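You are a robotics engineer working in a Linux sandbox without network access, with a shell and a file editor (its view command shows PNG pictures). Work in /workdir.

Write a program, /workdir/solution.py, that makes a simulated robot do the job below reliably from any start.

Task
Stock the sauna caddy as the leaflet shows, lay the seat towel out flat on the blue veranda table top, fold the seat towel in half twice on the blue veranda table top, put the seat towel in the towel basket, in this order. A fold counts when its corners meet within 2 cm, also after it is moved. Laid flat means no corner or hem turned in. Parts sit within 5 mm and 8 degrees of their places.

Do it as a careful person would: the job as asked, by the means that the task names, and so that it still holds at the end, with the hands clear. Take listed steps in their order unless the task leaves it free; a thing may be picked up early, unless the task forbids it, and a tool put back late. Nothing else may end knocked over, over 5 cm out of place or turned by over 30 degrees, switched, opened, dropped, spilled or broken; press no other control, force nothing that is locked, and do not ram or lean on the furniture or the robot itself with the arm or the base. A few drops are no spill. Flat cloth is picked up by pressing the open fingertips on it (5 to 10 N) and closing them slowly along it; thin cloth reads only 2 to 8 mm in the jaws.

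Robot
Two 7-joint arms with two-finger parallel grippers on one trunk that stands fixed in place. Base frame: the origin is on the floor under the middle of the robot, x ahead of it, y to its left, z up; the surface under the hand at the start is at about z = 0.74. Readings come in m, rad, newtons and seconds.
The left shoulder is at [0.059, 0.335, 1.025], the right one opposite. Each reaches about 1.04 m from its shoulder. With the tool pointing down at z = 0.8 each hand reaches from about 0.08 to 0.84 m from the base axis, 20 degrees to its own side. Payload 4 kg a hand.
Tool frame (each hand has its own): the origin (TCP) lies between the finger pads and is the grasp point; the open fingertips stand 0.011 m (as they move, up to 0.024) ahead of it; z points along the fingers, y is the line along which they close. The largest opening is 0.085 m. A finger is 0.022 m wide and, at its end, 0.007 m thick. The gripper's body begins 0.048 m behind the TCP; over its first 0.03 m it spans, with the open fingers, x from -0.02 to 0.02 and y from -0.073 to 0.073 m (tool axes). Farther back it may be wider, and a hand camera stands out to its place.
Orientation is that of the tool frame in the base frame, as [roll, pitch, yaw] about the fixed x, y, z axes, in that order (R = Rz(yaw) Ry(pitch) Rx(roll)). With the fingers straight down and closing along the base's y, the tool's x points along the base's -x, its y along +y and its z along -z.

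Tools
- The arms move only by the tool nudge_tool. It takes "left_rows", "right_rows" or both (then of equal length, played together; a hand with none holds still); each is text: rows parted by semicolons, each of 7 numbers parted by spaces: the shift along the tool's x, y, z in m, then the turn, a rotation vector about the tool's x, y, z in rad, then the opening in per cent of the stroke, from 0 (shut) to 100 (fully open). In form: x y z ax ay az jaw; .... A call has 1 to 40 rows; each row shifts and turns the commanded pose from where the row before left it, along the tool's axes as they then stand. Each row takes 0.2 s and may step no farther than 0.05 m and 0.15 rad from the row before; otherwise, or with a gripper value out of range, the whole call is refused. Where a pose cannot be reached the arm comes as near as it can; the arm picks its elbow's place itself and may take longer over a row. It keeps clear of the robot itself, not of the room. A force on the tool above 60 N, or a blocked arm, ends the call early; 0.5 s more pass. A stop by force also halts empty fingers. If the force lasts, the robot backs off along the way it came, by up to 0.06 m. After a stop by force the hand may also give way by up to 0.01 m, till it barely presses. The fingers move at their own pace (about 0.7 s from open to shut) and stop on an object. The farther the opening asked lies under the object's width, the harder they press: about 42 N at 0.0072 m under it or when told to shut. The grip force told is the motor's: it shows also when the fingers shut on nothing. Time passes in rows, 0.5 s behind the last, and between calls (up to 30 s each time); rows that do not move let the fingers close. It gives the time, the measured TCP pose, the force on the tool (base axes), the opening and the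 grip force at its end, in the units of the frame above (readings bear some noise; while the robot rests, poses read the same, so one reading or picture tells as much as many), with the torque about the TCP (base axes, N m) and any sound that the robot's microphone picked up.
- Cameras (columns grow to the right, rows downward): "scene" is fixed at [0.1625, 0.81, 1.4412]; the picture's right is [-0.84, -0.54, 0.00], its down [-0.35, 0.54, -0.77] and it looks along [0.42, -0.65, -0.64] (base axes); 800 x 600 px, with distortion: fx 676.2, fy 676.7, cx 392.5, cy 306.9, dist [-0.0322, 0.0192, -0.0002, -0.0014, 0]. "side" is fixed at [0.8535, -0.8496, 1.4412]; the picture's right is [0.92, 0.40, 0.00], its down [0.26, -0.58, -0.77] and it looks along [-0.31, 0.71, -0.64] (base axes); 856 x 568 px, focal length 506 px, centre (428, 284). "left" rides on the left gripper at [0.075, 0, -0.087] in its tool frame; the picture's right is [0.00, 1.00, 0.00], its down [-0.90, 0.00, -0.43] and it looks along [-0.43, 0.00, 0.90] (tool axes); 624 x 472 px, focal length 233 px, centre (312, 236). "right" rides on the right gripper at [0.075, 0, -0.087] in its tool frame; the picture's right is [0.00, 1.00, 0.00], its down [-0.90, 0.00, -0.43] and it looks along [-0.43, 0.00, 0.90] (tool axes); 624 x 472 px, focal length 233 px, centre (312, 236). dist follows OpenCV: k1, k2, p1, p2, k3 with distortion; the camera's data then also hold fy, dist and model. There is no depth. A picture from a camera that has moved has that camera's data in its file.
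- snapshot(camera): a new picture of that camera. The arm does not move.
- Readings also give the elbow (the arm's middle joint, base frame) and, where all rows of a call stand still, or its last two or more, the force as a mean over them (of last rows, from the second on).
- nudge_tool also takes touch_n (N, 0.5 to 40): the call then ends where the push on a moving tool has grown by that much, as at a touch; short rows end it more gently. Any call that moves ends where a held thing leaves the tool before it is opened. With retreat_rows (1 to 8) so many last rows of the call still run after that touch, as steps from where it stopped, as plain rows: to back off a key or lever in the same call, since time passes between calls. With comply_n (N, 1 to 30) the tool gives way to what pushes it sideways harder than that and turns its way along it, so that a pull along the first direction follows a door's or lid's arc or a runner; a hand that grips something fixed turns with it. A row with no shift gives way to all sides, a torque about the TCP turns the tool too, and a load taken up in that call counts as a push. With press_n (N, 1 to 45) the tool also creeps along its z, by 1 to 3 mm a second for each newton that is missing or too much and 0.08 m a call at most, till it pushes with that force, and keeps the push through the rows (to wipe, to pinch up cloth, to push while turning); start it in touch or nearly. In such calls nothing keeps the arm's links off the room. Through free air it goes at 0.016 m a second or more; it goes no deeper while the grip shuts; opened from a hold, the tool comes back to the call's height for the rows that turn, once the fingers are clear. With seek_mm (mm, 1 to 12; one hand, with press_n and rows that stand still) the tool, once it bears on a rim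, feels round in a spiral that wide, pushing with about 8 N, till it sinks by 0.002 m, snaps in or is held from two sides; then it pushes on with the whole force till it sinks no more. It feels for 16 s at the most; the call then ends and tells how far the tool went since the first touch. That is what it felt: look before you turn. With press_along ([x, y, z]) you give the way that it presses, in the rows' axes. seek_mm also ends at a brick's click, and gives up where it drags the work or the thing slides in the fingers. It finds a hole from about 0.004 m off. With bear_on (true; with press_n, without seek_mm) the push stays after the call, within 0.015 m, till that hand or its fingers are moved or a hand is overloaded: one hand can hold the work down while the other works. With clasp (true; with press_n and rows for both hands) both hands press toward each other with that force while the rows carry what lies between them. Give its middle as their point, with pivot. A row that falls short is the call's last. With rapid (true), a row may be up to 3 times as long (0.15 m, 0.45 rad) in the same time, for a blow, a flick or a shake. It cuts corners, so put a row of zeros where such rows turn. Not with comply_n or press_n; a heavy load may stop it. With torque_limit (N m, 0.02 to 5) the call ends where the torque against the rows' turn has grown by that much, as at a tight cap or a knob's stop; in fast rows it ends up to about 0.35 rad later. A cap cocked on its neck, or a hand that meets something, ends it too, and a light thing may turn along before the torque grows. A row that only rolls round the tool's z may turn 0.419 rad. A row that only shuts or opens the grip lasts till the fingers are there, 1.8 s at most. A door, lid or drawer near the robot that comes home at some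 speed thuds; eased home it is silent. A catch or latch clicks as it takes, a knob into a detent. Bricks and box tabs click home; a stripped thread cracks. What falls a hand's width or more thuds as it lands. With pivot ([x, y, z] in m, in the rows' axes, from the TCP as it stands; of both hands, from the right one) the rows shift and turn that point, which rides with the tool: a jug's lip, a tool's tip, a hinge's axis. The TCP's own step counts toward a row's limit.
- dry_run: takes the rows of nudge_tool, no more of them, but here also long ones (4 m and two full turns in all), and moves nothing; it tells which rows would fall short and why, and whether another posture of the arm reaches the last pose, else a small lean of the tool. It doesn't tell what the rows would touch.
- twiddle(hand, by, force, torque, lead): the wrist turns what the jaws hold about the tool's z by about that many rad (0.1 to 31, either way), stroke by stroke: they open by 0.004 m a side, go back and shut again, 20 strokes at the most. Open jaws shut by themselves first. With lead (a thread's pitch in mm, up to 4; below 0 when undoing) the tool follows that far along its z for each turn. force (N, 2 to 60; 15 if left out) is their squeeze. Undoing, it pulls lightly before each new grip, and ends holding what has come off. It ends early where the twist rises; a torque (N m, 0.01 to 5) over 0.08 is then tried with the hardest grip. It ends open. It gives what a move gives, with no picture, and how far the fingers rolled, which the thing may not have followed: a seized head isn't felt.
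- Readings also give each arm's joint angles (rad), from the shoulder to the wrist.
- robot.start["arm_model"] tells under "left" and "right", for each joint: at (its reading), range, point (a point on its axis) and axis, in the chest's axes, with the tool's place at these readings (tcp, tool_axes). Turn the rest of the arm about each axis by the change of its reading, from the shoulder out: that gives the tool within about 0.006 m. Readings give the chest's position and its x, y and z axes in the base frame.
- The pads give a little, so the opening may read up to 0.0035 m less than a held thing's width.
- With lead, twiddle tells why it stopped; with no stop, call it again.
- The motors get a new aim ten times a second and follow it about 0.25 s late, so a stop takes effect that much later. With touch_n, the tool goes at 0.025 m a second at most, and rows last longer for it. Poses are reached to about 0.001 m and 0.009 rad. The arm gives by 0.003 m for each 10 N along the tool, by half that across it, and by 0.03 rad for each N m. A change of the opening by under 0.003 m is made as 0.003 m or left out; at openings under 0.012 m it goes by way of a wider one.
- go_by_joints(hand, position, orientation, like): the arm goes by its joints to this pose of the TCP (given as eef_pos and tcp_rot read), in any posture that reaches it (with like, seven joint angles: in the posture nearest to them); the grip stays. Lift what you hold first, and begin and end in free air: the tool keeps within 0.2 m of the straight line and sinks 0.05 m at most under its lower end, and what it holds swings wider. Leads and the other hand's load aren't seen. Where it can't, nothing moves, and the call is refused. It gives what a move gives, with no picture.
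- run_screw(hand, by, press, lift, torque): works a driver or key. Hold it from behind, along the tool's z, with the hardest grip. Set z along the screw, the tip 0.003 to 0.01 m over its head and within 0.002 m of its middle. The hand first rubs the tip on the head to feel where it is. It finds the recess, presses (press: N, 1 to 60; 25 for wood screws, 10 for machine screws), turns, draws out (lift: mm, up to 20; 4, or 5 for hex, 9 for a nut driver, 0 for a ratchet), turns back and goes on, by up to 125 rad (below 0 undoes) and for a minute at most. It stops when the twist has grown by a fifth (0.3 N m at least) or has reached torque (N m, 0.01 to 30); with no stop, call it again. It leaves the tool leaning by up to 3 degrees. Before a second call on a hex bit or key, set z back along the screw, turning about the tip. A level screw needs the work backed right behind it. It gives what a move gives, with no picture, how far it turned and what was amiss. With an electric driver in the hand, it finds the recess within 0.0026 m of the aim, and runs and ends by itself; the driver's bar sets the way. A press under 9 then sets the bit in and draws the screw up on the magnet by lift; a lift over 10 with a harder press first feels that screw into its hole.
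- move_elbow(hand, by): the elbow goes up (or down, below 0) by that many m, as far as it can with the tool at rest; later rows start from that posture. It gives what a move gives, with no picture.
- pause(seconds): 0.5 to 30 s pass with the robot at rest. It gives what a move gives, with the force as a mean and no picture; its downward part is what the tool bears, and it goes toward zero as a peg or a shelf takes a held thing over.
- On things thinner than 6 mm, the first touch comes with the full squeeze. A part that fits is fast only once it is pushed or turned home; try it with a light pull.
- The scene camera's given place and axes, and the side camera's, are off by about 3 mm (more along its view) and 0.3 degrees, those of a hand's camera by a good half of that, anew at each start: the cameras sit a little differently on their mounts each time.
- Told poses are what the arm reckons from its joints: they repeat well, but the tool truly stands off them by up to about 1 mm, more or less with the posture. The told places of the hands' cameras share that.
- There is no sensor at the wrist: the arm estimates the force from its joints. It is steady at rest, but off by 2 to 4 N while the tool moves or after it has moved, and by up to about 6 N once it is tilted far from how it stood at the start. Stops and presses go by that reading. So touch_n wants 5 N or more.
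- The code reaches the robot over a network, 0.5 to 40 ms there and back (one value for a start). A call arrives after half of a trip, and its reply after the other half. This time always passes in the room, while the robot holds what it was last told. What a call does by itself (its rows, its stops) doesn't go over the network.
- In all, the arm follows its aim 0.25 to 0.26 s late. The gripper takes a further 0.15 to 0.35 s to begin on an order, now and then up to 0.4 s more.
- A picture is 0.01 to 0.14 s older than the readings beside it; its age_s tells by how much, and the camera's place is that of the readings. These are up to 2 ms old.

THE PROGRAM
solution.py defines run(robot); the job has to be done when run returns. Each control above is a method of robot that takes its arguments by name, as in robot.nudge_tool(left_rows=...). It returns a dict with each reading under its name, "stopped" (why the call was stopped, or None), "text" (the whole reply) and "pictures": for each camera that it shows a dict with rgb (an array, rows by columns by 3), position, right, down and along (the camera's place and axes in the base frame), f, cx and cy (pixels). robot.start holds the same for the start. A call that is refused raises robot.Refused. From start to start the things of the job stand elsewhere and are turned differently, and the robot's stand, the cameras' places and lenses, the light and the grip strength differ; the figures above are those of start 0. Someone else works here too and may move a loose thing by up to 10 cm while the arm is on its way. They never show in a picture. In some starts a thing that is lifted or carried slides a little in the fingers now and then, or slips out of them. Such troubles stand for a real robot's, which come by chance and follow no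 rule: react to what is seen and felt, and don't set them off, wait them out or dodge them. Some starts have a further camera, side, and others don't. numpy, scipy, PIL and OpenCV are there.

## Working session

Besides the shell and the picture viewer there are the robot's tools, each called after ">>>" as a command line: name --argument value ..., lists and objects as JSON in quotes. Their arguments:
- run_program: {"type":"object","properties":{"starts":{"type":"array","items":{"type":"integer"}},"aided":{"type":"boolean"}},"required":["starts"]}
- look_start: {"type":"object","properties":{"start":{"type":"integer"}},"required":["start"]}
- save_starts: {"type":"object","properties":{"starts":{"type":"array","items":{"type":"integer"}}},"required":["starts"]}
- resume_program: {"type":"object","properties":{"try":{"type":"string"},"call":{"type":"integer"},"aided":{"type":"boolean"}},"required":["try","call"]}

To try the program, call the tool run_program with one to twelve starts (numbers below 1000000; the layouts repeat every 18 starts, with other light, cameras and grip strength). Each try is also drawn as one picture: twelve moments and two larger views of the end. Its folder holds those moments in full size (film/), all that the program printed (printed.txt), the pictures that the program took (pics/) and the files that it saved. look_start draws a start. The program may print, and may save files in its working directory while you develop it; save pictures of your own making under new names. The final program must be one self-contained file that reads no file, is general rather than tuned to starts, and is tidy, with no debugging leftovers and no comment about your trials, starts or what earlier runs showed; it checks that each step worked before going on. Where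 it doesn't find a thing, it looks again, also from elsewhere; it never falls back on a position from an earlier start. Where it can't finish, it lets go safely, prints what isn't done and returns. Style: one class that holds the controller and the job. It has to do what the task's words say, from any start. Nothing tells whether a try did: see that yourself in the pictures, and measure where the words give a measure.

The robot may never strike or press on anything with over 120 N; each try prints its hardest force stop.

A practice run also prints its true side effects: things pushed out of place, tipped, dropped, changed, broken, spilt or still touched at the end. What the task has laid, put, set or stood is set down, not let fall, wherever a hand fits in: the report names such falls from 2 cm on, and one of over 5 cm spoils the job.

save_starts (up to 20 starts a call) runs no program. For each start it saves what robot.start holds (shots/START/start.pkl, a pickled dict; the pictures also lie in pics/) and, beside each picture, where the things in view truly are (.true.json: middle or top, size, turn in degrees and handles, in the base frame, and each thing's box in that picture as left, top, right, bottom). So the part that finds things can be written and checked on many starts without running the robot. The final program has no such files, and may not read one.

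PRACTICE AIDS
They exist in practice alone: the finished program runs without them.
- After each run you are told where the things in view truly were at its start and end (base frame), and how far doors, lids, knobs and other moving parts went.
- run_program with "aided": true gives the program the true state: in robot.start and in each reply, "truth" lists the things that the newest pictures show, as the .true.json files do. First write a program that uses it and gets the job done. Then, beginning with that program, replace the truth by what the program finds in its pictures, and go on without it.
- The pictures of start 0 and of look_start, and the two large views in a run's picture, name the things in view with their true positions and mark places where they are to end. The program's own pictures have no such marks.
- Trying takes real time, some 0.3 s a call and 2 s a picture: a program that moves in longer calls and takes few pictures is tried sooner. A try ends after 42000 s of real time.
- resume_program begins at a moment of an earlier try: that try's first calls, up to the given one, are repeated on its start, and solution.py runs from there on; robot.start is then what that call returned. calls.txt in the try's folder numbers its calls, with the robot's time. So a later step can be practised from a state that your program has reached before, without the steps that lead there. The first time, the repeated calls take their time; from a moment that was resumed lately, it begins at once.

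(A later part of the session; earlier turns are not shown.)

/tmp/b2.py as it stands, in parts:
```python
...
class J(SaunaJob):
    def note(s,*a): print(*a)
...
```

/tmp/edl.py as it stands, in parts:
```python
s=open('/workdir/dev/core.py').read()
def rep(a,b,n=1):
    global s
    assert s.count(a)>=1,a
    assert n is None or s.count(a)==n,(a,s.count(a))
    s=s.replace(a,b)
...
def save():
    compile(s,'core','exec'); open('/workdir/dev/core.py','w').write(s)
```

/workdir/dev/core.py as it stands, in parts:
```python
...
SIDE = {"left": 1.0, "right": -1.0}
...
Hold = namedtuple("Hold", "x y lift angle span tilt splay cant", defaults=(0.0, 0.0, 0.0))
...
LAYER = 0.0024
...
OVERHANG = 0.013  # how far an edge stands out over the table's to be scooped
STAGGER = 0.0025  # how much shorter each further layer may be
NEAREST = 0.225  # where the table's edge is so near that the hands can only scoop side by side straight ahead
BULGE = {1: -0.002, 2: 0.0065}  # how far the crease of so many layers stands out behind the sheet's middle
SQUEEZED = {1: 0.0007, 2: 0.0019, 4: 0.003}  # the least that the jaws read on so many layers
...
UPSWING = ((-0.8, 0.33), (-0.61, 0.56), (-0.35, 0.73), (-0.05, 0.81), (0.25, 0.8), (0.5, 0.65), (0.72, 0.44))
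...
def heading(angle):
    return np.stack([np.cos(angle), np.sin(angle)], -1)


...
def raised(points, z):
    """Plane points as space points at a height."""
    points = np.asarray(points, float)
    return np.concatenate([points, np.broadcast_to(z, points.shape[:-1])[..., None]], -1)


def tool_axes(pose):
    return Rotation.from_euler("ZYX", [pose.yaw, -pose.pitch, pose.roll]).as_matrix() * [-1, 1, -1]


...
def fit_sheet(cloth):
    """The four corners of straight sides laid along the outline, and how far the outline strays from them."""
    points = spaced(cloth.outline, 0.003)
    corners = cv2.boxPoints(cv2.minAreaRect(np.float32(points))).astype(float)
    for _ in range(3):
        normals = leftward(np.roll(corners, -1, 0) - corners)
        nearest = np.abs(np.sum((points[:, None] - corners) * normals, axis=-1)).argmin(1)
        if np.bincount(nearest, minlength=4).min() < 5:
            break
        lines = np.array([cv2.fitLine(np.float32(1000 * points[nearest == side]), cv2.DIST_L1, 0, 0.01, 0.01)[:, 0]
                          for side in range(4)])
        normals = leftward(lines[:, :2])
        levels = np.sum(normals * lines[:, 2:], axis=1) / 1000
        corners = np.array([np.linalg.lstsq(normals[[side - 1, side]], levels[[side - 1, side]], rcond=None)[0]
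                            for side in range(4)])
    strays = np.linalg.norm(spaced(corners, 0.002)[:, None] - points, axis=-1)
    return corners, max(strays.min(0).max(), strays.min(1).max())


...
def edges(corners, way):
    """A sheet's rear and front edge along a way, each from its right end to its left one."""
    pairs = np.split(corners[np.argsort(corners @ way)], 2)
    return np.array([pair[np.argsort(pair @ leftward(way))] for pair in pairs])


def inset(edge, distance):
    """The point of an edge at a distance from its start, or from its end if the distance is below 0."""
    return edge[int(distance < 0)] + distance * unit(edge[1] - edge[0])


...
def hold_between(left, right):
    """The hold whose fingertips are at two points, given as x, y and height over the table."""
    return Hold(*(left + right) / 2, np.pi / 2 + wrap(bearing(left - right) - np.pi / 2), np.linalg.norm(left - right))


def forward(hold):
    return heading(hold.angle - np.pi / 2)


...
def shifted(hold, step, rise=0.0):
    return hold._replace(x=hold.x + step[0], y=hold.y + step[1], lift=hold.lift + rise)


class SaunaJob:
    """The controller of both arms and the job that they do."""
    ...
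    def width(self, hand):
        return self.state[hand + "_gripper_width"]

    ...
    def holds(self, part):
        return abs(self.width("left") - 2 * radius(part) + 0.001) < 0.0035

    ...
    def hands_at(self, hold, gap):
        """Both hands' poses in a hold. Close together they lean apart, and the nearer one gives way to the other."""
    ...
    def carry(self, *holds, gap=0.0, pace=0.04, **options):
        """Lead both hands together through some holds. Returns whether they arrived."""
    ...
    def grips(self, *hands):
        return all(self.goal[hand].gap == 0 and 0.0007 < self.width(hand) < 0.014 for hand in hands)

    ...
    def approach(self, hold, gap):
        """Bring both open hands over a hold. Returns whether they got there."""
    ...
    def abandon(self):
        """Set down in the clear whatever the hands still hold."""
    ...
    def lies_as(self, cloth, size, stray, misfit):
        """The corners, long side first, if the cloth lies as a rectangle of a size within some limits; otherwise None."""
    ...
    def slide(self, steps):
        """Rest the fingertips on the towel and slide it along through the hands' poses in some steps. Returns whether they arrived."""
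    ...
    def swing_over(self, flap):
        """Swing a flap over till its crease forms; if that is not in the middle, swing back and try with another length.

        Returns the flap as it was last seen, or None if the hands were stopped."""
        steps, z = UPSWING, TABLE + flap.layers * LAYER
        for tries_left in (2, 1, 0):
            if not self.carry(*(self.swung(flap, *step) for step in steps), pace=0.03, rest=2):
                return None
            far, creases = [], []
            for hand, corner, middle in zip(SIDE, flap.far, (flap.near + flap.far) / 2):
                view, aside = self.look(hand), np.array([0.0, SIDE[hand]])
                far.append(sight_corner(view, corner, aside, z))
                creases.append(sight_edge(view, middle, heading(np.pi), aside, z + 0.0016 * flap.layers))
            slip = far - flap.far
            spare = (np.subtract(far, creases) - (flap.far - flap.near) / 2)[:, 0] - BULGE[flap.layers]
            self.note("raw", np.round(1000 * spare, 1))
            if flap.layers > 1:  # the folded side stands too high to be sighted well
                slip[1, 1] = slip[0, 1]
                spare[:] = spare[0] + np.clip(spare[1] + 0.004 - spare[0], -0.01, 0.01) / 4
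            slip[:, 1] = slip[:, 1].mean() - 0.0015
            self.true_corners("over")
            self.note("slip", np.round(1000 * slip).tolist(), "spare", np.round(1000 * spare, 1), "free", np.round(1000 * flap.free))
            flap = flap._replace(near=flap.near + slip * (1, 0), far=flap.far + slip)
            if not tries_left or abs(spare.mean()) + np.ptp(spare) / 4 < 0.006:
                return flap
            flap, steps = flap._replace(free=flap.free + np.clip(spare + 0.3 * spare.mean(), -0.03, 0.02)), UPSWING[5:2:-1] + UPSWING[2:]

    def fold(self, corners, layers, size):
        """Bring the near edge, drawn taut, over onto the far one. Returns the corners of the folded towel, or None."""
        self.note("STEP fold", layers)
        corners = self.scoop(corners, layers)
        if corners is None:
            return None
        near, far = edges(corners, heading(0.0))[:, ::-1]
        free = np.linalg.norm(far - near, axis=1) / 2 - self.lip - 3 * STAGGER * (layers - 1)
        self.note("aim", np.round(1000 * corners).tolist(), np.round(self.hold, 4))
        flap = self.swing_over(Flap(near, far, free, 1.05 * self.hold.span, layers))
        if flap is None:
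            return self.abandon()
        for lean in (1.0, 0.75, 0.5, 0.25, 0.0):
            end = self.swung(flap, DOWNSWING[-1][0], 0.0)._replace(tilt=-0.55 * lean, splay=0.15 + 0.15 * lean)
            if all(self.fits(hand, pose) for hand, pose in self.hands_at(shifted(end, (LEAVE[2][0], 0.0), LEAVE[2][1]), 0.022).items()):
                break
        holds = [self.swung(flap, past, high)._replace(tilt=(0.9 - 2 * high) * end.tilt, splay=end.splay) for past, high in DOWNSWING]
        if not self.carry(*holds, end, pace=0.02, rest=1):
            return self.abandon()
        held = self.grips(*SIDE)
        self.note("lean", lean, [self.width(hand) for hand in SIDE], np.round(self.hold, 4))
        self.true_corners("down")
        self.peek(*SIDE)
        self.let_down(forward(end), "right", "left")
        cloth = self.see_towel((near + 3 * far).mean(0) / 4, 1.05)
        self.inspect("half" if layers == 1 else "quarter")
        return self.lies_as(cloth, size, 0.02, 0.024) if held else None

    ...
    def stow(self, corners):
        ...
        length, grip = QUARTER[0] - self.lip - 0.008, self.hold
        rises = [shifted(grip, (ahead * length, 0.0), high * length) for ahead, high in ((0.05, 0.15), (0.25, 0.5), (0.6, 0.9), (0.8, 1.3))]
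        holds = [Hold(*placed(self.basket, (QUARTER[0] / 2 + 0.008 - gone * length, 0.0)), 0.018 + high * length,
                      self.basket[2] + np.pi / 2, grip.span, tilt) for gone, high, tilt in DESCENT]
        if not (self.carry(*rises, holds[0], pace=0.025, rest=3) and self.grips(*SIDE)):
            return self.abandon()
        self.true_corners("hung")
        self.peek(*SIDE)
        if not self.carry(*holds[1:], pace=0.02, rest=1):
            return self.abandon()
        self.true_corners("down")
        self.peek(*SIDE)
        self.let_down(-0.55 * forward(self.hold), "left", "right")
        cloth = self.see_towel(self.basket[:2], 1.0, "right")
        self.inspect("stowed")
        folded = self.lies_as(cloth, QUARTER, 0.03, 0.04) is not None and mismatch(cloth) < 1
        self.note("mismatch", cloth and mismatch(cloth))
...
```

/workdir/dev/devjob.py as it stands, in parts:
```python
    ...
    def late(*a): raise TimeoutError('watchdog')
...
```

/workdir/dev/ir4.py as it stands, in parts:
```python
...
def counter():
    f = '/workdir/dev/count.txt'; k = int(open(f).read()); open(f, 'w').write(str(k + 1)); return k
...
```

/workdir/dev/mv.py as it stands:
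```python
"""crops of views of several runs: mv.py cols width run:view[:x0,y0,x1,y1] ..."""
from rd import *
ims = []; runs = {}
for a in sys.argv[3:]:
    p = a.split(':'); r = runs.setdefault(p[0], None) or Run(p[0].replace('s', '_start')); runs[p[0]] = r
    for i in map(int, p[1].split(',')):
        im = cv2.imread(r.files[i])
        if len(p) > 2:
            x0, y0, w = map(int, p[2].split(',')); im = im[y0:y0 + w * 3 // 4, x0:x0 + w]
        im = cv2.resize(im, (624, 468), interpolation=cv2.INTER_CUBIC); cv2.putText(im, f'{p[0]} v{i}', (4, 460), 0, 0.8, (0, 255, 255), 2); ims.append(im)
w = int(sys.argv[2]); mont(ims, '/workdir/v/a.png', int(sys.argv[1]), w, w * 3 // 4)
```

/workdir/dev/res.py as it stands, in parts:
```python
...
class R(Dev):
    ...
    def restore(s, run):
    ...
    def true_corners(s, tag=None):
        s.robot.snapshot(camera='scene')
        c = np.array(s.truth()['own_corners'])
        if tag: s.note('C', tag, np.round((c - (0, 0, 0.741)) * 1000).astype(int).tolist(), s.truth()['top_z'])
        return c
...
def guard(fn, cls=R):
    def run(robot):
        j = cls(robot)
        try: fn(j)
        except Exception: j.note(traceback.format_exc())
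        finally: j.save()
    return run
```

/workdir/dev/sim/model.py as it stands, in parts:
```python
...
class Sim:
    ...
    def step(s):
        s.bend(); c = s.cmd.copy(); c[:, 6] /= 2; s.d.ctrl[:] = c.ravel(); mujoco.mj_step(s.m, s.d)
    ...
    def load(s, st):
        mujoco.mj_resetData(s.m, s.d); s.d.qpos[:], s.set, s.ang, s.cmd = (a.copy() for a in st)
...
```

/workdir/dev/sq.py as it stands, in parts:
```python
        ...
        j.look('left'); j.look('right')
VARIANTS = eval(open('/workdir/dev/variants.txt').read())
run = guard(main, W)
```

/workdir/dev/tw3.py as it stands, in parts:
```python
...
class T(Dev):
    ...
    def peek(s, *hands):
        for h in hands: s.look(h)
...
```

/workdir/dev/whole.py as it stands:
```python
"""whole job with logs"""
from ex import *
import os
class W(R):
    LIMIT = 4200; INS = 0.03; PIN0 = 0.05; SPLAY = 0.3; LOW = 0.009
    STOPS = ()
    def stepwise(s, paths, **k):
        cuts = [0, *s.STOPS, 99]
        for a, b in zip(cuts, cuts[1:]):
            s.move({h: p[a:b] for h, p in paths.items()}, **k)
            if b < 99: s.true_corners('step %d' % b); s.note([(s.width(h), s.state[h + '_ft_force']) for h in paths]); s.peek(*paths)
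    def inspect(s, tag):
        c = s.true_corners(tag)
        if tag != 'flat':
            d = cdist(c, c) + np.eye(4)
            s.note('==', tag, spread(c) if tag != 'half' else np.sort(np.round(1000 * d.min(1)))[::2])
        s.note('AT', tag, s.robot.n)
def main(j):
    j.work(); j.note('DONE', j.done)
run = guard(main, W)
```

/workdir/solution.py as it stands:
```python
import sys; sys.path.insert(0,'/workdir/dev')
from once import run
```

```bash
cd /workdir; cat dev/edl.py; cat > dev/e_.py <<'E'
from edl import *
rep('''BULGE = {1: -0.002, 2: 0.0065}''', '''BULGE = {1: -0.001, 2: 0.0035}''')
rep('''        for tries_left in (2, 1, 0):
            if not self.carry(*(self.swung''', '''        for _ in range(3):
            if not self.carry(*(self.swung''')
rep('''            flap = flap._replace(near=flap.near + slip * (1, 0), far=flap.far + slip)
            if not tries_left or abs(spare.mean()) + np.ptp(spare) / 4 < 0.006:
                return flap
            flap, steps = flap._replace(free=flap.free + np.clip(spare + 0.3 * spare.mean(), -0.03, 0.02)), UPSWING[5:2:-1] + UPSWING[2:]
''', '''            flap = flap._replace(near=flap.near + slip * (1, 0), far=flap.far + slip, free=flap.free + np.clip(spare, -0.03, 0.02))
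            if abs(spare.mean()) + np.ptp(spare) / 4 < 0.006:
                break
            steps = UPSWING[5:2:-1] + UPSWING[2:]
        return flap
''')
rep('''self.lip - 3 * STAGGER * (layers - 1)''', '''self.lip - 2 * STAGGER * (layers - 1)''')
rep('''        if not self.carry(*holds, end, pace=0.02, rest=1):
            return self.abandon()
        held = self.grips(*SIDE)
''', '''        if not self.carry(*holds, end, pace=0.02, rest=1, stroking=True):
            return self.abandon()
''')
rep('''self.lies_as(cloth, size, 0.02, 0.024) if held else None''', '''self.lies_as(cloth, size, 0.02, 0.024)''')
rep('''        if not self.carry(*holds[1:], pace=0.02, rest=1):''', '''        if not self.carry(*holds[1:], pace=0.02, rest=1, stroking=True):''')
save()
E
(cd dev && python3 e_.py)
cat > dev/sx.py <<'E'
"""scoop path scan: LAYERS, END (inside, lift), MID, FADE, BIAS"""
from whole import *
class X(W):
    END = (31, 20); MID = (16, 12); FADE = 1.0; BIAS = 0.0; SLANT = None; DIP = 18; STOPS = ()
    def trial(s, corners, layers):
        near, margin = edges(corners, heading(0.0))[0], 0.03 if layers == 1 else 0.021
        start = hold_between(*raised([inset(near, -margin), inset(near, margin)], 0.0))
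        play = 0.06 + max(0.0, 0.5 * (s.front - NEAREST))
        def hands(edge, inside, lift, gap, tilt):
            lift, upright = max(lift, layers * LAYER - max(tilt, 0.0) * gap), np.sqrt(1 - tilt ** 2)
            hold = shifted(edge, (inside - min(lift, 0.0) * tilt / upright + gap / 2 * upright) * forward(edge))
            return s.hands_at(hold._replace(lift=lift, tilt=tilt), gap)
        s.twist = {"left": 0.0, "right": -np.pi} if layers == 1 else {"left": np.pi, "right": -2 * np.pi}
        if not getattr(s, 'NEAR', 0): s.approach(shifted(start, (0.02, 0.0)), 0.06); s.note('AT approached', s.robot.n)
        spare = STAGGER * (layers - 1); slant = s.SLANT or 0.32
        brink = start._replace(x=s.front - OVERHANG - spare, y=np.clip(start.y, -play, play), angle=np.pi / 2)
        s.slide([hands(Hold(*step), -0.012, 0.0, 0.06, -0.04) for step in np.linspace(start, brink, 6)])
        s.true_corners('pulled')
        sp = 1000 * spare; dip = -s.DIP * (1 + spare / 0.04); mid = np.array([s.MID[0] + sp, s.MID[1], 64, 1.0])
        path = np.array([(-12, 8, 60, 0), (-12, 18, 60, 0), (-13, 4, 85, 1), (-14, dip, 85, 1), *np.linspace((-6 + sp, dip, 85, 1), (10 + sp, 2, 85, 1), 6),
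                         *np.linspace((10 + sp, 3, 85, 1), mid, 4)[1:3], *np.linspace(mid, (*s.END, 0, s.FADE), 10), (*s.END, 0, s.FADE)]) / (1000, 1000, 1000, 1)
        steps = [hands(brink, i, l, g, sh * slant) for i, l, g, sh in path]
        s.stepwise({hand: [late[hand]._replace(gap=step[hand].gap) for late, step in zip(steps, steps[1:])] for hand in SIDE}, rest=2, stroking=True)
        s.note('scooped', [s.width(h) for h in SIDE]); s.true_corners('scooped'); s.peek(*SIDE)
def main(j):
    v = VARIANTS[counter() % len(VARIANTS)]
    j.restore(v['FROM']); j.__dict__.update(v); j.note('VAR', v)
    seen = re.findall(r'seen (\[\[.*\]\])', open(f'/workdir/runs/{j.FROM}/log.txt').read())
    j.trial(np.array(json.loads(seen[{1: 0, 2: 1, 4: 2}[j.LAYERS]])) / 1000 + (j.BIAS, 0), j.LAYERS)
VARIANTS = eval(open('/workdir/dev/variants.txt').read())
run = guard(main, X)
E
printf "import sys; sys.path.insert(0,'/workdir/dev')\nfrom sx import run\n" > solution.py
echo "[dict(FROM='152_start142', LAYERS=1, STOPS=(9, 13, 16, 18))]" > dev/variants.txt; echo 0 > dev/count.txt; python3 -c "import solution"; grep -c "seen \[\[" runs/152_start142/log.txt
```

```text
s=open('/workdir/dev/core.py').read()
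def rep(a,b,n=1):
    global s
    assert s.count(a)>=1,a
    assert n is None or s.count(a)==n,(a,s.count(a))
    s=s.replace(a,b)
def cut(a,b,new):
    global s
    i=s.index(a); j=s.index(b,i); s=s[:i]+new+s[j:]
def save():
    compile(s,'core','exec'); open('/workdir/dev/core.py','w').write(s)
3
```

```bash
cd /workdir; echo "[dict(FROM='152_start142', LAYERS=1, STOPS=(10, 13, 16, 18)), dict(FROM='152_start142', LAYERS=4, STOPS=(10, 13, 16, 18))]" > dev/variants.txt; echo 0 > dev/count.txt
```

```text
(no output)
```

>>> resume_program --try "152_start142" --call 272 --aided true

```text
start 142: the program ran to its end; ended at 533 s after 28 calls; force stops 0; side effects: seat towel is still touched; picture: runs/153_start142/film.png
truly, at the start (base frame, m): sauna caddy middle [0.445, 0.461, 0.751], turned 91.0 degrees; brown scent bottle middle [0.456, 0.207, 0.785], turned 43.0 degrees; green scent bottle middle [0.512, 0.143, 0.785], turned -25.0 degrees; grey scent bottle middle [0.45, 0.066, 0.785], turned 73.0 degrees; foot balm pot middle [0.329, 0.277, 0.766], turned -108.0 degrees; round yellow soap middle [0.31, 0.101, 0.758], turned -97.0 degrees; round bath brush middle [0.378, 0.154, 0.773], turned 1.0 degrees; berry cordial can middle [0.502, 0.325, 0.786], turned 176.0 degrees; berry cordial can middle [0.656, -0.008, 0.786], turned 9.0 degrees; seat towel middle [0.396, -0.115, 0.759], its own corners [[0.406, -0.01, 0.741], [0.461, -0.158, 0.741], [0.342, -0.231, 0.742], [0.297, -0.064, 0.756]], 27% lying open; blue veranda table top top [0.57, -0.05, 0.74], turned -90.0 degrees; towel basket top [0.458, -0.416, 0.745], turned -84.0 degrees; sauna caddy leaflet middle [0.762, 0.264, 0.873], turned -91.0 degrees; towel basket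 middle [0.458, -0.416, 0.76], turned -84.0 degrees
truly, at the end (base frame, m): sauna caddy middle [0.445, 0.461, 0.751], turned 91.0 degrees; brown scent bottle middle [0.404, 0.427, 0.793], turned 95.0 degrees; green scent bottle middle [0.403, 0.497, 0.793], turned 40.0 degrees; grey scent bottle middle [0.479, 0.425, 0.793], turned 72.0 degrees; foot balm pot middle [0.479, 0.497, 0.774], turned -110.0 degrees; round yellow soap middle [0.557, 0.428, 0.766], turned -97.0 degrees; round bath brush middle [0.556, 0.498, 0.781], turned 1.0 degrees; berry cordial can middle [0.325, 0.495, 0.794], turned 175.0 degrees; berry cordial can middle [0.327, 0.424, 0.794], turned 7.0 degrees; seat towel middle [0.386, 0.01, 0.742], its own corners [[0.246, 0.22, 0.774], [0.243, -0.187, 0.78], [0.551, -0.203, 0.749], [0.548, 0.225, 0.742]], 95% lying open; blue veranda table top top [0.57, -0.05, 0.74], turned -90.0 degrees; towel basket top [0.458, -0.416, 0.745], turned -84.0 degrees; towel basket middle [0.458, -0.416, 0.76], turned -84.0 degrees
```

>>> resume_program --try "152_start142" --call 366 --aided true

```text
start 142: the program ran to its end; ended at 694 s after 28 calls; force stops 0; side effects: seat towel is still touched; picture: runs/154_start142/film.png
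truly, at the start (base frame, m): sauna caddy middle [0.445, 0.461, 0.751], turned 91.0 degrees; brown scent bottle middle [0.456, 0.207, 0.785], turned 43.0 degrees; green scent bottle middle [0.512, 0.143, 0.785], turned -25.0 degrees; grey scent bottle middle [0.45, 0.066, 0.785], turned 73.0 degrees; foot balm pot middle [0.329, 0.277, 0.766], turned -108.0 degrees; round yellow soap middle [0.31, 0.101, 0.758], turned -97.0 degrees; round bath brush middle [0.378, 0.154, 0.773], turned 1.0 degrees; berry cordial can middle [0.502, 0.325, 0.786], turned 176.0 degrees; berry cordial can middle [0.656, -0.008, 0.786], turned 9.0 degrees; seat towel middle [0.396, -0.115, 0.759], its own corners [[0.406, -0.01, 0.741], [0.461, -0.158, 0.741], [0.342, -0.231, 0.742], [0.297, -0.064, 0.756]], 27% lying open; blue veranda table top top [0.57, -0.05, 0.74], turned -90.0 degrees; towel basket top [0.458, -0.416, 0.745], turned -84.0 degrees; sauna caddy leaflet middle [0.762, 0.264, 0.873], turned -91.0 degrees; towel basket middle [0.458, -0.416, 0.76], turned -84.0 degrees
truly, at the end (base frame, m): sauna caddy middle [0.445, 0.461, 0.751], turned 91.0 degrees; brown scent bottle middle [0.404, 0.427, 0.793], turned 95.0 degrees; green scent bottle middle [0.403, 0.497, 0.793], turned 40.0 degrees; grey scent bottle middle [0.479, 0.425, 0.793], turned 72.0 degrees; foot balm pot middle [0.479, 0.497, 0.774], turned -110.0 degrees; round yellow soap middle [0.557, 0.428, 0.766], turned -97.0 degrees; round bath brush middle [0.556, 0.498, 0.781], turned 1.0 degrees; berry cordial can middle [0.325, 0.495, 0.794], turned 175.0 degrees; berry cordial can middle [0.327, 0.424, 0.794], turned 7.0 degrees; seat towel middle [0.315, -0.006, 0.746], its own corners [[0.241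, -0.081, 0.759], [0.232, -0.079, 0.781], [0.232, -0.074, 0.78], [0.267, -0.071, 0.768]], 23% lying open; blue veranda table top top [0.57, -0.05, 0.74], turned -90.0 degrees; towel basket top [0.458, -0.416, 0.745], turned -84.0 degrees; towel basket middle [0.458, -0.416, 0.76], turned -84.0 degrees
```

```bash
cd /workdir; for n in 153 154; do grep -E " C |scooped|AT" runs/${n}_start142/log.txt | cut -c1-150; done; python3 dev/mv.py 5 310 153s142:0,2,4,6,8:182,170,260 153s142:1,3,5,7,9:182,170,260 154s142:0,2,4,6,8:182,150,260 154s142:1,3,5,7,9:182,150,260
```

```text
[3 v-1 t514 r5] AT approached 3
[8 v-1 t520 r21] C pulled [[215, 224, 0], [217, -204, 0], [552, -203, 8], [548, 225, 1]] 0.75
[10 v-1 t526 r34] C step 10 [[219, 224, 7], [218, -200, 4], [551, -203, 8], [548, 225, 1]] 0.756
[14 v1 t528 r40] C step 13 [[237, 222, 25], [235, -193, 34], [551, -203, 8], [548, 225, 1]] 0.777
[18 v3 t530 r46] C step 16 [[238, 221, 28], [235, -190, 33], [551, -203, 8], [548, 225, 1]] 0.774
[22 v5 t531 r52] C step 18 [[242, 221, 30], [238, -188, 37], [551, -203, 8], [548, 225, 1]] 0.778
[25 v7 t533 r59] scooped [0.0019, 0.0015]
[26 v7 t533 r60] C scooped [[246, 220, 33], [243, -187, 39], [551, -203, 8], [548, 225, 1]] 0.78
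[3 v-1 t676 r9] AT approached 3
[8 v-1 t684 r26] C pulled [[204, -81, 8], [209, -84, 6], [203, -80, 1], [213, -83, 9]] 0.756
[10 v-1 t687 r37] C step 10 [[222, -80, 38], [224, -83, 34], [213, -77, 24], [226, -81, 36]] 0.779
[14 v1 t689 r45] C step 13 [[281, -75, 27], [270, -81, 29], [251, -72, 43], [285, -77, 24]] 0.784
[18 v3 t690 r53] C step 16 [[269, -76, 32], [258, -81, 30], [248, -72, 38], [270, -76, 31]] 0.779
[22 v5 t692 r60] C step 18 [[258, -76, 30], [245, -79, 41], [244, -72, 40], [259, -70, 25]] 0.782
[25 v7 t694 r69] scooped [0.0023, 0.0034]
[26 v7 t694 r70] C scooped [[241, -81, 18], [232, -79, 40], [232, -74, 39], [267, -71, 27]] 0.781
```

View /workdir/v/a.png

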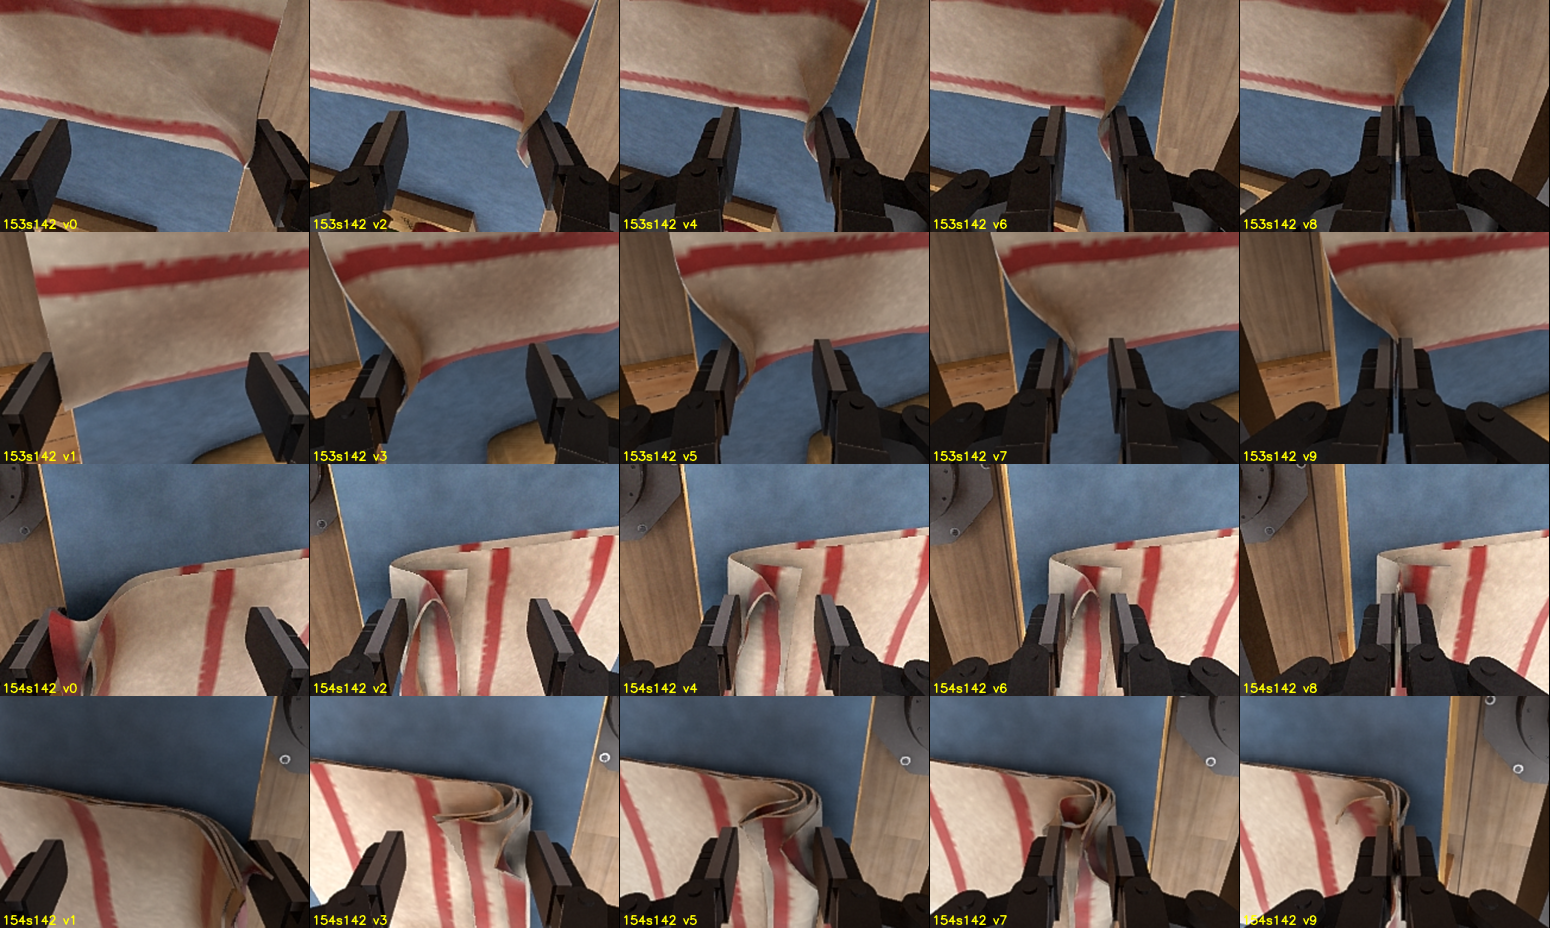

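```bash
cd /workdir; echo "[dict(FROM='152_start142', LAYERS=4, MID=(10, 7), END=(23, 14), STOPS=(13, 16, 18)), dict(FROM='152_start142', LAYERS=4, MID=(10, 7), END=(23, 14)), dict(FROM='152_start142', LAYERS=4, MID=(8, 5), END=(20, 10), BIAS=.005)]" > dev/variants.txt; echo 0 > dev/count.txt
```

```text
(no output)
```

>>> resume_program --try "152_start142" --call 366 --aided true

```text
start 142: the program ran to its end; ended at 694 s after 24 calls; force stops 0; side effects: seat towel is still touched; picture: runs/155_start142/film.png
truly, at the start (base frame, m): sauna caddy middle [0.445, 0.461, 0.751], turned 91.0 degrees; brown scent bottle middle [0.456, 0.207, 0.785], turned 43.0 degrees; green scent bottle middle [0.512, 0.143, 0.785], turned -25.0 degrees; grey scent bottle middle [0.45, 0.066, 0.785], turned 73.0 degrees; foot balm pot middle [0.329, 0.277, 0.766], turned -108.0 degrees; round yellow soap middle [0.31, 0.101, 0.758], turned -97.0 degrees; round bath brush middle [0.378, 0.154, 0.773], turned 1.0 degrees; berry cordial can middle [0.502, 0.325, 0.786], turned 176.0 degrees; berry cordial can middle [0.656, -0.008, 0.786], turned 9.0 degrees; seat towel middle [0.396, -0.115, 0.759], its own corners [[0.406, -0.01, 0.741], [0.461, -0.158, 0.741], [0.342, -0.231, 0.742], [0.297, -0.064, 0.756]], 27% lying open; blue veranda table top top [0.57, -0.05, 0.74], turned -90.0 degrees; towel basket top [0.458, -0.416, 0.745], turned -84.0 degrees; sauna caddy leaflet middle [0.762, 0.264, 0.873], turned -91.0 degrees; towel basket middle [0.458, -0.416, 0.76], turned -84.0 degrees
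truly, at the end (base frame, m): sauna caddy middle [0.445, 0.461, 0.751], turned 91.0 degrees; brown scent bottle middle [0.404, 0.427, 0.793], turned 95.0 degrees; green scent bottle middle [0.403, 0.497, 0.793], turned 40.0 degrees; grey scent bottle middle [0.479, 0.425, 0.793], turned 72.0 degrees; foot balm pot middle [0.479, 0.497, 0.774], turned -110.0 degrees; round yellow soap middle [0.557, 0.428, 0.766], turned -97.0 degrees; round bath brush middle [0.556, 0.498, 0.781], turned 1.0 degrees; berry cordial can middle [0.325, 0.495, 0.794], turned 175.0 degrees; berry cordial can middle [0.327, 0.424, 0.794], turned 7.0 degrees; seat towel middle [0.302, -0.005, 0.748], its own corners [[0.222, -0.075, 0.787], [0.222, -0.075, 0.783], [0.221, -0.064, 0.784], [0.223, -0.076, 0.786]], 22% lying open; blue veranda table top top [0.57, -0.05, 0.74], turned -90.0 degrees; towel basket top [0.458, -0.416, 0.745], turned -84.0 degrees; towel basket middle [0.458, -0.416, 0.76], turned -84.0 degrees
```

>>> resume_program --try "152_start142" --call 366 --aided true

```text
start 142: the program ran to its end; ended at 691 s after 12 calls; force stops 0; side effects: seat towel is still touched; picture: runs/156_start142/film.png
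truly, at the start (base frame, m): sauna caddy middle [0.445, 0.461, 0.751], turned 91.0 degrees; brown scent bottle middle [0.456, 0.207, 0.785], turned 43.0 degrees; green scent bottle middle [0.512, 0.143, 0.785], turned -25.0 degrees; grey scent bottle middle [0.45, 0.066, 0.785], turned 73.0 degrees; foot balm pot middle [0.329, 0.277, 0.766], turned -108.0 degrees; round yellow soap middle [0.31, 0.101, 0.758], turned -97.0 degrees; round bath brush middle [0.378, 0.154, 0.773], turned 1.0 degrees; berry cordial can middle [0.502, 0.325, 0.786], turned 176.0 degrees; berry cordial can middle [0.656, -0.008, 0.786], turned 9.0 degrees; seat towel middle [0.396, -0.115, 0.759], its own corners [[0.406, -0.01, 0.741], [0.461, -0.158, 0.741], [0.342, -0.231, 0.742], [0.297, -0.064, 0.756]], 27% lying open; blue veranda table top top [0.57, -0.05, 0.74], turned -90.0 degrees; towel basket top [0.458, -0.416, 0.745], turned -84.0 degrees; sauna caddy leaflet middle [0.762, 0.264, 0.873], turned -91.0 degrees; towel basket middle [0.458, -0.416, 0.76], turned -84.0 degrees
truly, at the end (base frame, m): sauna caddy middle [0.445, 0.461, 0.751], turned 91.0 degrees; brown scent bottle middle [0.404, 0.427, 0.793], turned 95.0 degrees; green scent bottle middle [0.403, 0.497, 0.793], turned 40.0 degrees; grey scent bottle middle [0.479, 0.425, 0.793], turned 72.0 degrees; foot balm pot middle [0.479, 0.497, 0.774], turned -110.0 degrees; round yellow soap middle [0.557, 0.428, 0.766], turned -97.0 degrees; round bath brush middle [0.556, 0.498, 0.781], turned 1.0 degrees; berry cordial can middle [0.325, 0.495, 0.794], turned 175.0 degrees; berry cordial can middle [0.327, 0.424, 0.794], turned 7.0 degrees; seat towel middle [0.301, -0.003, 0.748], its own corners [[0.221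, -0.076, 0.784], [0.221, -0.078, 0.779], [0.22, -0.072, 0.78], [0.223, -0.077, 0.782]], 22% lying open; blue veranda table top top [0.57, -0.05, 0.74], turned -90.0 degrees; towel basket top [0.458, -0.416, 0.745], turned -84.0 degrees; towel basket middle [0.458, -0.416, 0.76], turned -84.0 degrees
```

>>> resume_program --try "152_start142" --call 366 --aided true

```text
start 142: the program ran to its end; ended at 690 s after 12 calls; force stops 0; side effects: seat towel is still touched; picture: runs/157_start142/film.png
truly, at the start (base frame, m): sauna caddy middle [0.445, 0.461, 0.751], turned 91.0 degrees; brown scent bottle middle [0.456, 0.207, 0.785], turned 43.0 degrees; green scent bottle middle [0.512, 0.143, 0.785], turned -25.0 degrees; grey scent bottle middle [0.45, 0.066, 0.785], turned 73.0 degrees; foot balm pot middle [0.329, 0.277, 0.766], turned -108.0 degrees; round yellow soap middle [0.31, 0.101, 0.758], turned -97.0 degrees; round bath brush middle [0.378, 0.154, 0.773], turned 1.0 degrees; berry cordial can middle [0.502, 0.325, 0.786], turned 176.0 degrees; berry cordial can middle [0.656, -0.008, 0.786], turned 9.0 degrees; seat towel middle [0.396, -0.115, 0.759], its own corners [[0.406, -0.01, 0.741], [0.461, -0.158, 0.741], [0.342, -0.231, 0.742], [0.297, -0.064, 0.756]], 27% lying open; blue veranda table top top [0.57, -0.05, 0.74], turned -90.0 degrees; towel basket top [0.458, -0.416, 0.745], turned -84.0 degrees; sauna caddy leaflet middle [0.762, 0.264, 0.873], turned -91.0 degrees; towel basket middle [0.458, -0.416, 0.76], turned -84.0 degrees
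truly, at the end (base frame, m): sauna caddy middle [0.445, 0.461, 0.751], turned 91.0 degrees; brown scent bottle middle [0.404, 0.427, 0.793], turned 95.0 degrees; green scent bottle middle [0.403, 0.497, 0.793], turned 40.0 degrees; grey scent bottle middle [0.479, 0.425, 0.793], turned 72.0 degrees; foot balm pot middle [0.479, 0.497, 0.774], turned -110.0 degrees; round yellow soap middle [0.557, 0.428, 0.766], turned -97.0 degrees; round bath brush middle [0.556, 0.498, 0.781], turned 1.0 degrees; berry cordial can middle [0.325, 0.495, 0.794], turned 175.0 degrees; berry cordial can middle [0.327, 0.424, 0.794], turned 7.0 degrees; seat towel middle [0.302, -0.005, 0.747], its own corners [[0.218, -0.079, 0.782], [0.219, -0.081, 0.777], [0.226, -0.082, 0.75], [0.221, -0.08, 0.78]], 23% lying open; blue veranda table top top [0.57, -0.05, 0.74], turned -90.0 degrees; towel basket top [0.458, -0.416, 0.745], turned -84.0 degrees; towel basket middle [0.458, -0.416, 0.76], turned -84.0 degrees
```

```bash
cd /workdir; for n in 155 156 157; do grep -E " C |scooped|VAR" runs/${n}_start142/log.txt | cut -c1-150; done; python3 dev/mv.py 6 260 155s142:0,2,4,6:182,150,260 156s142:0:182,150,260 157s142:0:182,150,260 155s142:1,3,5,7:182,150,260 156s142:1:182,150,260 157s142:1:182,150,260
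```

```text
[0 v-1 t663 r0] VAR {'FROM': '152_start142', 'LAYERS': 4, 'MID': (10, 7), 'END': (23, 14), 'STOPS': (13, 16, 18)}
[8 v-1 t683 r27] C pulled [[204, -82, 8], [208, -85, 6], [203, -81, 1], [212, -83, 8]] 0.756
[10 v-1 t688 r42] C step 13 [[241, -75, 49], [240, -79, 43], [222, -73, 33], [243, -77, 47]] 0.79
[14 v1 t689 r51] C step 16 [[251, -74, 50], [249, -78, 45], [228, -72, 38], [252, -76, 49]] 0.791
[18 v3 t691 r60] C step 18 [[239, -76, 50], [240, -79, 45], [230, -73, 40], [241, -76, 49]] 0.791
[21 v5 t693 r71] scooped [0.0049, 0.0049]
[22 v5 t693 r72] C scooped [[222, -75, 46], [222, -75, 42], [221, -64, 43], [223, -76, 45]] 0.787
[0 v-1 t663 r0] VAR {'FROM': '152_start142', 'LAYERS': 4, 'MID': (10, 7), 'END': (23, 14)}
[8 v-1 t684 r28] C pulled [[206, -83, 8], [211, -86, 6], [206, -82, 3], [214, -84, 8]] 0.756
[9 v-1 t690 r49] scooped [0.0076, 0.0046]
[10 v-1 t690 r50] C scooped [[221, -76, 43], [221, -78, 38], [220, -72, 39], [223, -77, 41]] 0.784
[0 v-1 t663 r0] VAR {'FROM': '152_start142', 'LAYERS': 4, 'MID': (8, 5), 'END': (20, 10), 'BIAS': 0.005}
[8 v-1 t684 r28] C pulled [[200, -82, 6], [205, -85, 5], [199, -81, 0], [208, -83, 7]] 0.756
[9 v-1 t690 r52] scooped [0.0072, 0.0057]
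[10 v-1 t690 r53] C scooped [[218, -79, 41], [219, -81, 36], [226, -82, 9], [221, -80, 39]] 0.782
```

View /workdir/v/a.png

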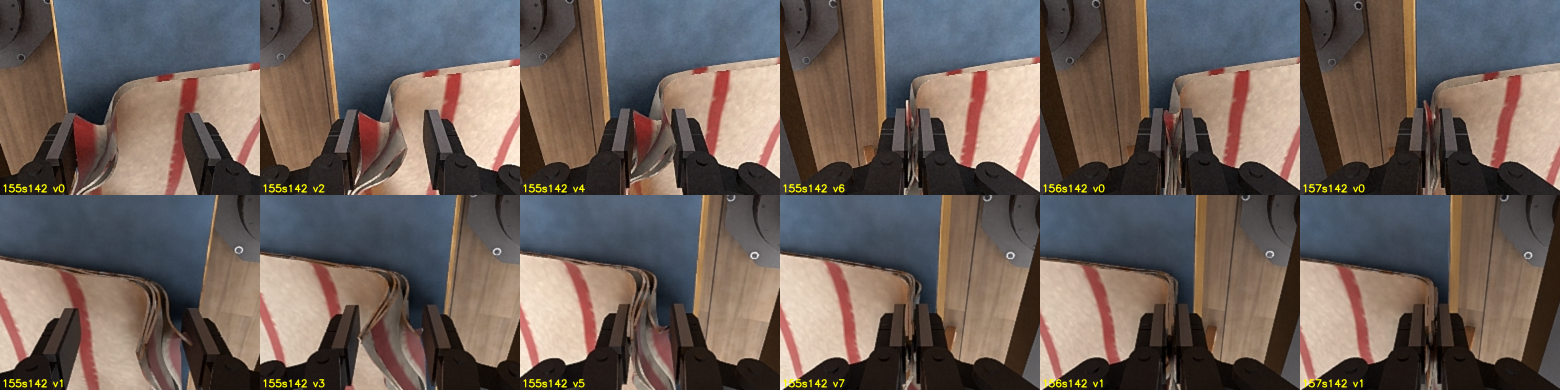

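```bash
cd /workdir; sed -n '/def leaning/,/return pose/p' dev/core.py; cat > dev/t.py <<'E'
from core import *
import pickle
np.set_printoptions(precision=2, suppress=True, linewidth=200)
class Rb: start = pickle.load(open('/workdir/shots/0/start.pkl', 'rb'))
j = SaunaJob(Rb)
for layers, span, slant in ((1, .37, .32), (2, .123, .32), (2, .123, .39)):
  j.twist = {"left": 0.0, "right": -np.pi} if layers == 1 else {"left": np.pi, "right": -2 * np.pi}
  for front in (.225, .275, .325):
    play = 0.06 + max(0.0, 0.5 * (front - NEAREST))
    for y in (0, play / 2, play):
        out = []
        for inside, gap in ((0.0, .085), (0.031, 0.0)):
            P = j.hands_at(Hold(front - .013 + inside + gap / 2, y, 0, np.pi / 2, span, slant), gap)
            out += [tool_axes(p)[:2, 2] for p in P.values()]
        print(layers, slant, front, round(y, 3), *out)
E
cd dev; python3 t.py
```

```text
    def leaning(self, hand, place, lift, yaw, gap, tilt=(0.0, 0.0), other=None):
        """The most upright reachable pose with the fingertips over a place, clear of the other arm if its pose is given.

        Near the table both fingertips stay equally high, but for a tilt that is asked."""
        azimuth = bearing(np.subtract(place, SHOULDER[hand][:2]))
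        yaw = azimuth + SIDE[hand] * np.clip(SIDE[hand] * (yaw - azimuth), 0.13, 5.95)
        away = heading(azimuth - yaw) * np.sign(np.linalg.norm(place - 0.32 * np.array(tilt) - SHOULDER[hand][:2]) - 0.35)
        ways = [unit(away * (1, 0)), away] if lift < 0.03 and (gap > 0.037 or place[0] < self.front + 0.03) else [away]
        for way, lean in ((way, lean) for way in ways for lean in np.arange(0, 0.6 if way[1] == 0 else 1.2, 0.02)):
            slope = np.sin(lean) * way + tilt @ spin(yaw)
            ahead, aside = unit(slope) * min(np.linalg.norm(slope), 0.94)
            pose = Pose(0, 0, 0, yaw, np.arcsin(ahead / np.sqrt(1 - aside ** 2)), np.arcsin(aside), gap)
            axes = tool_axes(pose)
            tips = raised(place, TABLE + lift + np.abs(axes[2, :2]) @ (0.011, gap / 2 + 0.005))
            pose = Pose(*(tips - tip_reach(gap) * axes[:, 2]), *pose[3:])
            clear = other is None or cdist([wrist(pose)], forearm(OTHER[hand], other)).min() > 0.115
            if clear and self.spare_reach(hand, pose) > 0.012:
                break
        return poseTraceback (most recent call last):
  File "/workdir/dev/t.py", line 13, in <module>
    P = j.hands_at(Hold(front - .013 + inside + gap / 2, y, 0, np.pi / 2, span, slant), gap)
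  File "/workdir/dev/core.py", line 1259, in hands_at
    poses = {far: self.leaning(far, *spots[far], tilt + max(splay, hold.splay) * inward)}
                  ~~~~~~~~~~~~^^^^^^^^^^^^^^^^^^^^^^^^^^^^^^^^^^^^^^^^^^^^^^^^^^^^^^^^^^
  File "/workdir/dev/core.py", line 1210, in leaning
    ways = [unit(away * (1, 0)), away] if lift < 0.03 and (gap > 0.037 or place[0] < self.front + 0.03) else [away]
                                                                                     ~~~~~~~~~~~^~~~~~
TypeError: unsupported operand type(s) for +: 'NoneType' and 'float'
```

```bash
cd /workdir/dev; sed -i 's/^    play = 0.06/    j.front = front; play = 0.06/' t.py; python3 t.py; grep -h -m1 "aim" ../runs/152_start13{2,8}/log.txt | cut -c1-200
```

```text
1 0.32 0.225 0 [0.32 0.3 ] [ 0.32 -0.3 ] [0.32 0.3 ] [ 0.32 -0.3 ]
1 0.32 0.225 0.03 [0.32 0.39] [ 0.32 -0.2 ] [0.32 0.39] [ 0.32 -0.2 ]
1 0.32 0.225 0.06 [0.32 0.48] [ 0.32 -0.1 ] [0.32 0.48] [ 0.32 -0.1 ]
1 0.32 0.275 0 [0.32 0.2 ] [ 0.32 -0.2 ] [0.32 0.22] [ 0.32 -0.22]
1 0.32 0.275 0.043 [0.32 0.33] [ 0.32 -0.06] [0.32 0.35] [ 0.32 -0.1 ]
1 0.32 0.275 0.085 [0.32 0.48] [ 0.32 -0.  ] [0.32 0.48] [ 0.32 -0.  ]
1 0.32 0.325 0 [0.32 0.06] [ 0.32 -0.06] [0.32 0.12] [ 0.32 -0.12]
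1 0.32 0.325 0.055 [0.32 0.24] [0.32 0.  ] [0.32 0.28] [0.32 0.  ]
1 0.32 0.325 0.11 [0.32 0.43] [0.32 0.  ] [0.32 0.44] [ 0.32 -0.  ]
2 0.32 0.225 0 [ 0.32 -0.1 ] [0.32 0.1 ] [ 0.32 -0.08] [0.32 0.08]
2 0.32 0.225 0.03 [ 0.32 -0.02] [0.32 0.2 ] [0.32 0.  ] [0.32 0.18]
2 0.32 0.225 0.06 [0.32 0.08] [0.32 0.28] [0.32 0.1 ] [0.32 0.26]
2 0.32 0.275 0 [ 0.32 -0.12] [0.32 0.12] [ 0.32 -0.12] [0.32 0.12]
2 0.32 0.275 0.043 [ 0.32 -0.06] [0.32 0.18] [ 0.32 -0.02] [0.32 0.22]
2 0.32 0.275 0.085 [0.32 0.08] [0.32 0.32] [0.32 0.1 ] [0.32 0.34]
2 0.32 0.325 0 [ 0.32 -0.12] [0.32 0.12] [ 0.32 -0.12] [0.32 0.12]
2 0.32 0.325 0.055 [ 0.32 -0.12] [0.32 0.12] [ 0.32 -0.1 ] [0.32 0.14]
2 0.32 0.325 0.11 [0.32 0.02] [0.32 0.26] [0.32 0.08] [0.32 0.32]
2 0.39 0.225 0 [ 0.39 -0.08] [0.39 0.08] [ 0.39 -0.06] [0.39 0.06]
2 0.39 0.225 0.03 [0.39 0.02] [0.39 0.18] [0.39 0.02] [0.39 0.16]
2 0.39 0.225 0.06 [0.39 0.12] [0.39 0.26] [0.39 0.12] [0.39 0.24]
2 0.39 0.275 0 [ 0.39 -0.12] [0.39 0.12] [ 0.39 -0.1 ] [0.39 0.1 ]
2 0.39 0.275 0.043 [0.39 0.  ] [0.39 0.24] [0.39 0.02] [0.39 0.24]
2 0.39 0.275 0.085 [0.39 0.12] [0.39 0.36] [0.39 0.14] [0.39 0.35]
2 0.39 0.325 0 [ 0.39 -0.12] [0.39 0.12] [ 0.39 -0.12] [0.39 0.12]
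2 0.39 0.325 0.055 [ 0.39 -0.08] [0.39 0.16] [ 0.39 -0.04] [0.39 0.2 ]
2 0.39 0.325 0.11 [0.39 0.1 ] [0.39 0.34] [0.39 0.14] [0.39 0.37]
[336 v84 t629 r1411] aim [[542.0, -164.0], [533.0, 268.0], [208.0, 255.0], [208.0, -174.0]] [0.241  0.0406 0.02   1.5708 0.3689 0.32   0.     0.    ]
[263 v67 t431 r1172] aim [[537.0, -185.0], [538.0, 242.0], [205.0, 234.0], [205.0, -194.0]] [0.238  0.02   0.02   1.5708 0.3681 0.32   0.     0.    ]
```

```bash
cd /workdir; python3 - <<'E'
s = open('dev/sx.py').read()
s = s.replace("DIP = 18;", "DIP = 18; RISE = (-6, 10);").replace("np.linspace((-6 + sp, dip, 85, 1), (10 + sp, 2, 85, 1), 6)", "np.linspace((s.RISE[0] + sp, dip, 85, 1), (s.RISE[1] + sp, 2, 85, 1), 6)").replace("np.linspace((10 + sp, 3, 85, 1), mid, 4)", "np.linspace((s.RISE[1] + sp, 3, 85, 1), mid, 4)")
open('dev/sx.py', 'w').write(s)
E
echo "[dict(FROM='152_start142', LAYERS=4, RISE=(-10, 7), MID=(9, 8), END=(25, 15), BIAS=b) for b in (0, .004, -.010)]" > dev/variants.txt; echo 0 > dev/count.txt; python3 -c "import solution"
```

```text
(no output)
```

>>> resume_program --try "152_start142" --call 366 --aided true

```text
start 142: the program ran to its end; ended at 690 s after 12 calls; force stops 0; side effects: seat towel is still touched; picture: runs/158_start142/film.png
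truly, at the start (base frame, m): sauna caddy middle [0.445, 0.461, 0.751], turned 91.0 degrees; brown scent bottle middle [0.456, 0.207, 0.785], turned 43.0 degrees; green scent bottle middle [0.512, 0.143, 0.785], turned -25.0 degrees; grey scent bottle middle [0.45, 0.066, 0.785], turned 73.0 degrees; foot balm pot middle [0.329, 0.277, 0.766], turned -108.0 degrees; round yellow soap middle [0.31, 0.101, 0.758], turned -97.0 degrees; round bath brush middle [0.378, 0.154, 0.773], turned 1.0 degrees; berry cordial can middle [0.502, 0.325, 0.786], turned 176.0 degrees; berry cordial can middle [0.656, -0.008, 0.786], turned 9.0 degrees; seat towel middle [0.396, -0.115, 0.759], its own corners [[0.406, -0.01, 0.741], [0.461, -0.158, 0.741], [0.342, -0.231, 0.742], [0.297, -0.064, 0.756]], 27% lying open; blue veranda table top top [0.57, -0.05, 0.74], turned -90.0 degrees; towel basket top [0.458, -0.416, 0.745], turned -84.0 degrees; sauna caddy leaflet middle [0.762, 0.264, 0.873], turned -91.0 degrees; towel basket middle [0.458, -0.416, 0.76], turned -84.0 degrees
truly, at the end (base frame, m): sauna caddy middle [0.445, 0.461, 0.751], turned 91.0 degrees; brown scent bottle middle [0.404, 0.427, 0.793], turned 95.0 degrees; green scent bottle middle [0.403, 0.497, 0.793], turned 40.0 degrees; grey scent bottle middle [0.479, 0.425, 0.793], turned 72.0 degrees; foot balm pot middle [0.479, 0.497, 0.774], turned -110.0 degrees; round yellow soap middle [0.557, 0.428, 0.766], turned -97.0 degrees; round bath brush middle [0.556, 0.498, 0.781], turned 1.0 degrees; berry cordial can middle [0.325, 0.495, 0.794], turned 175.0 degrees; berry cordial can middle [0.327, 0.424, 0.794], turned 7.0 degrees; seat towel middle [0.31, -0.007, 0.747], its own corners [[0.226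, -0.08, 0.778], [0.226, -0.083, 0.774], [0.224, -0.08, 0.773], [0.227, -0.078, 0.779]], 24% lying open; blue veranda table top top [0.57, -0.05, 0.74], turned -90.0 degrees; towel basket top [0.458, -0.416, 0.745], turned -84.0 degrees; towel basket middle [0.458, -0.416, 0.76], turned -84.0 degrees
```

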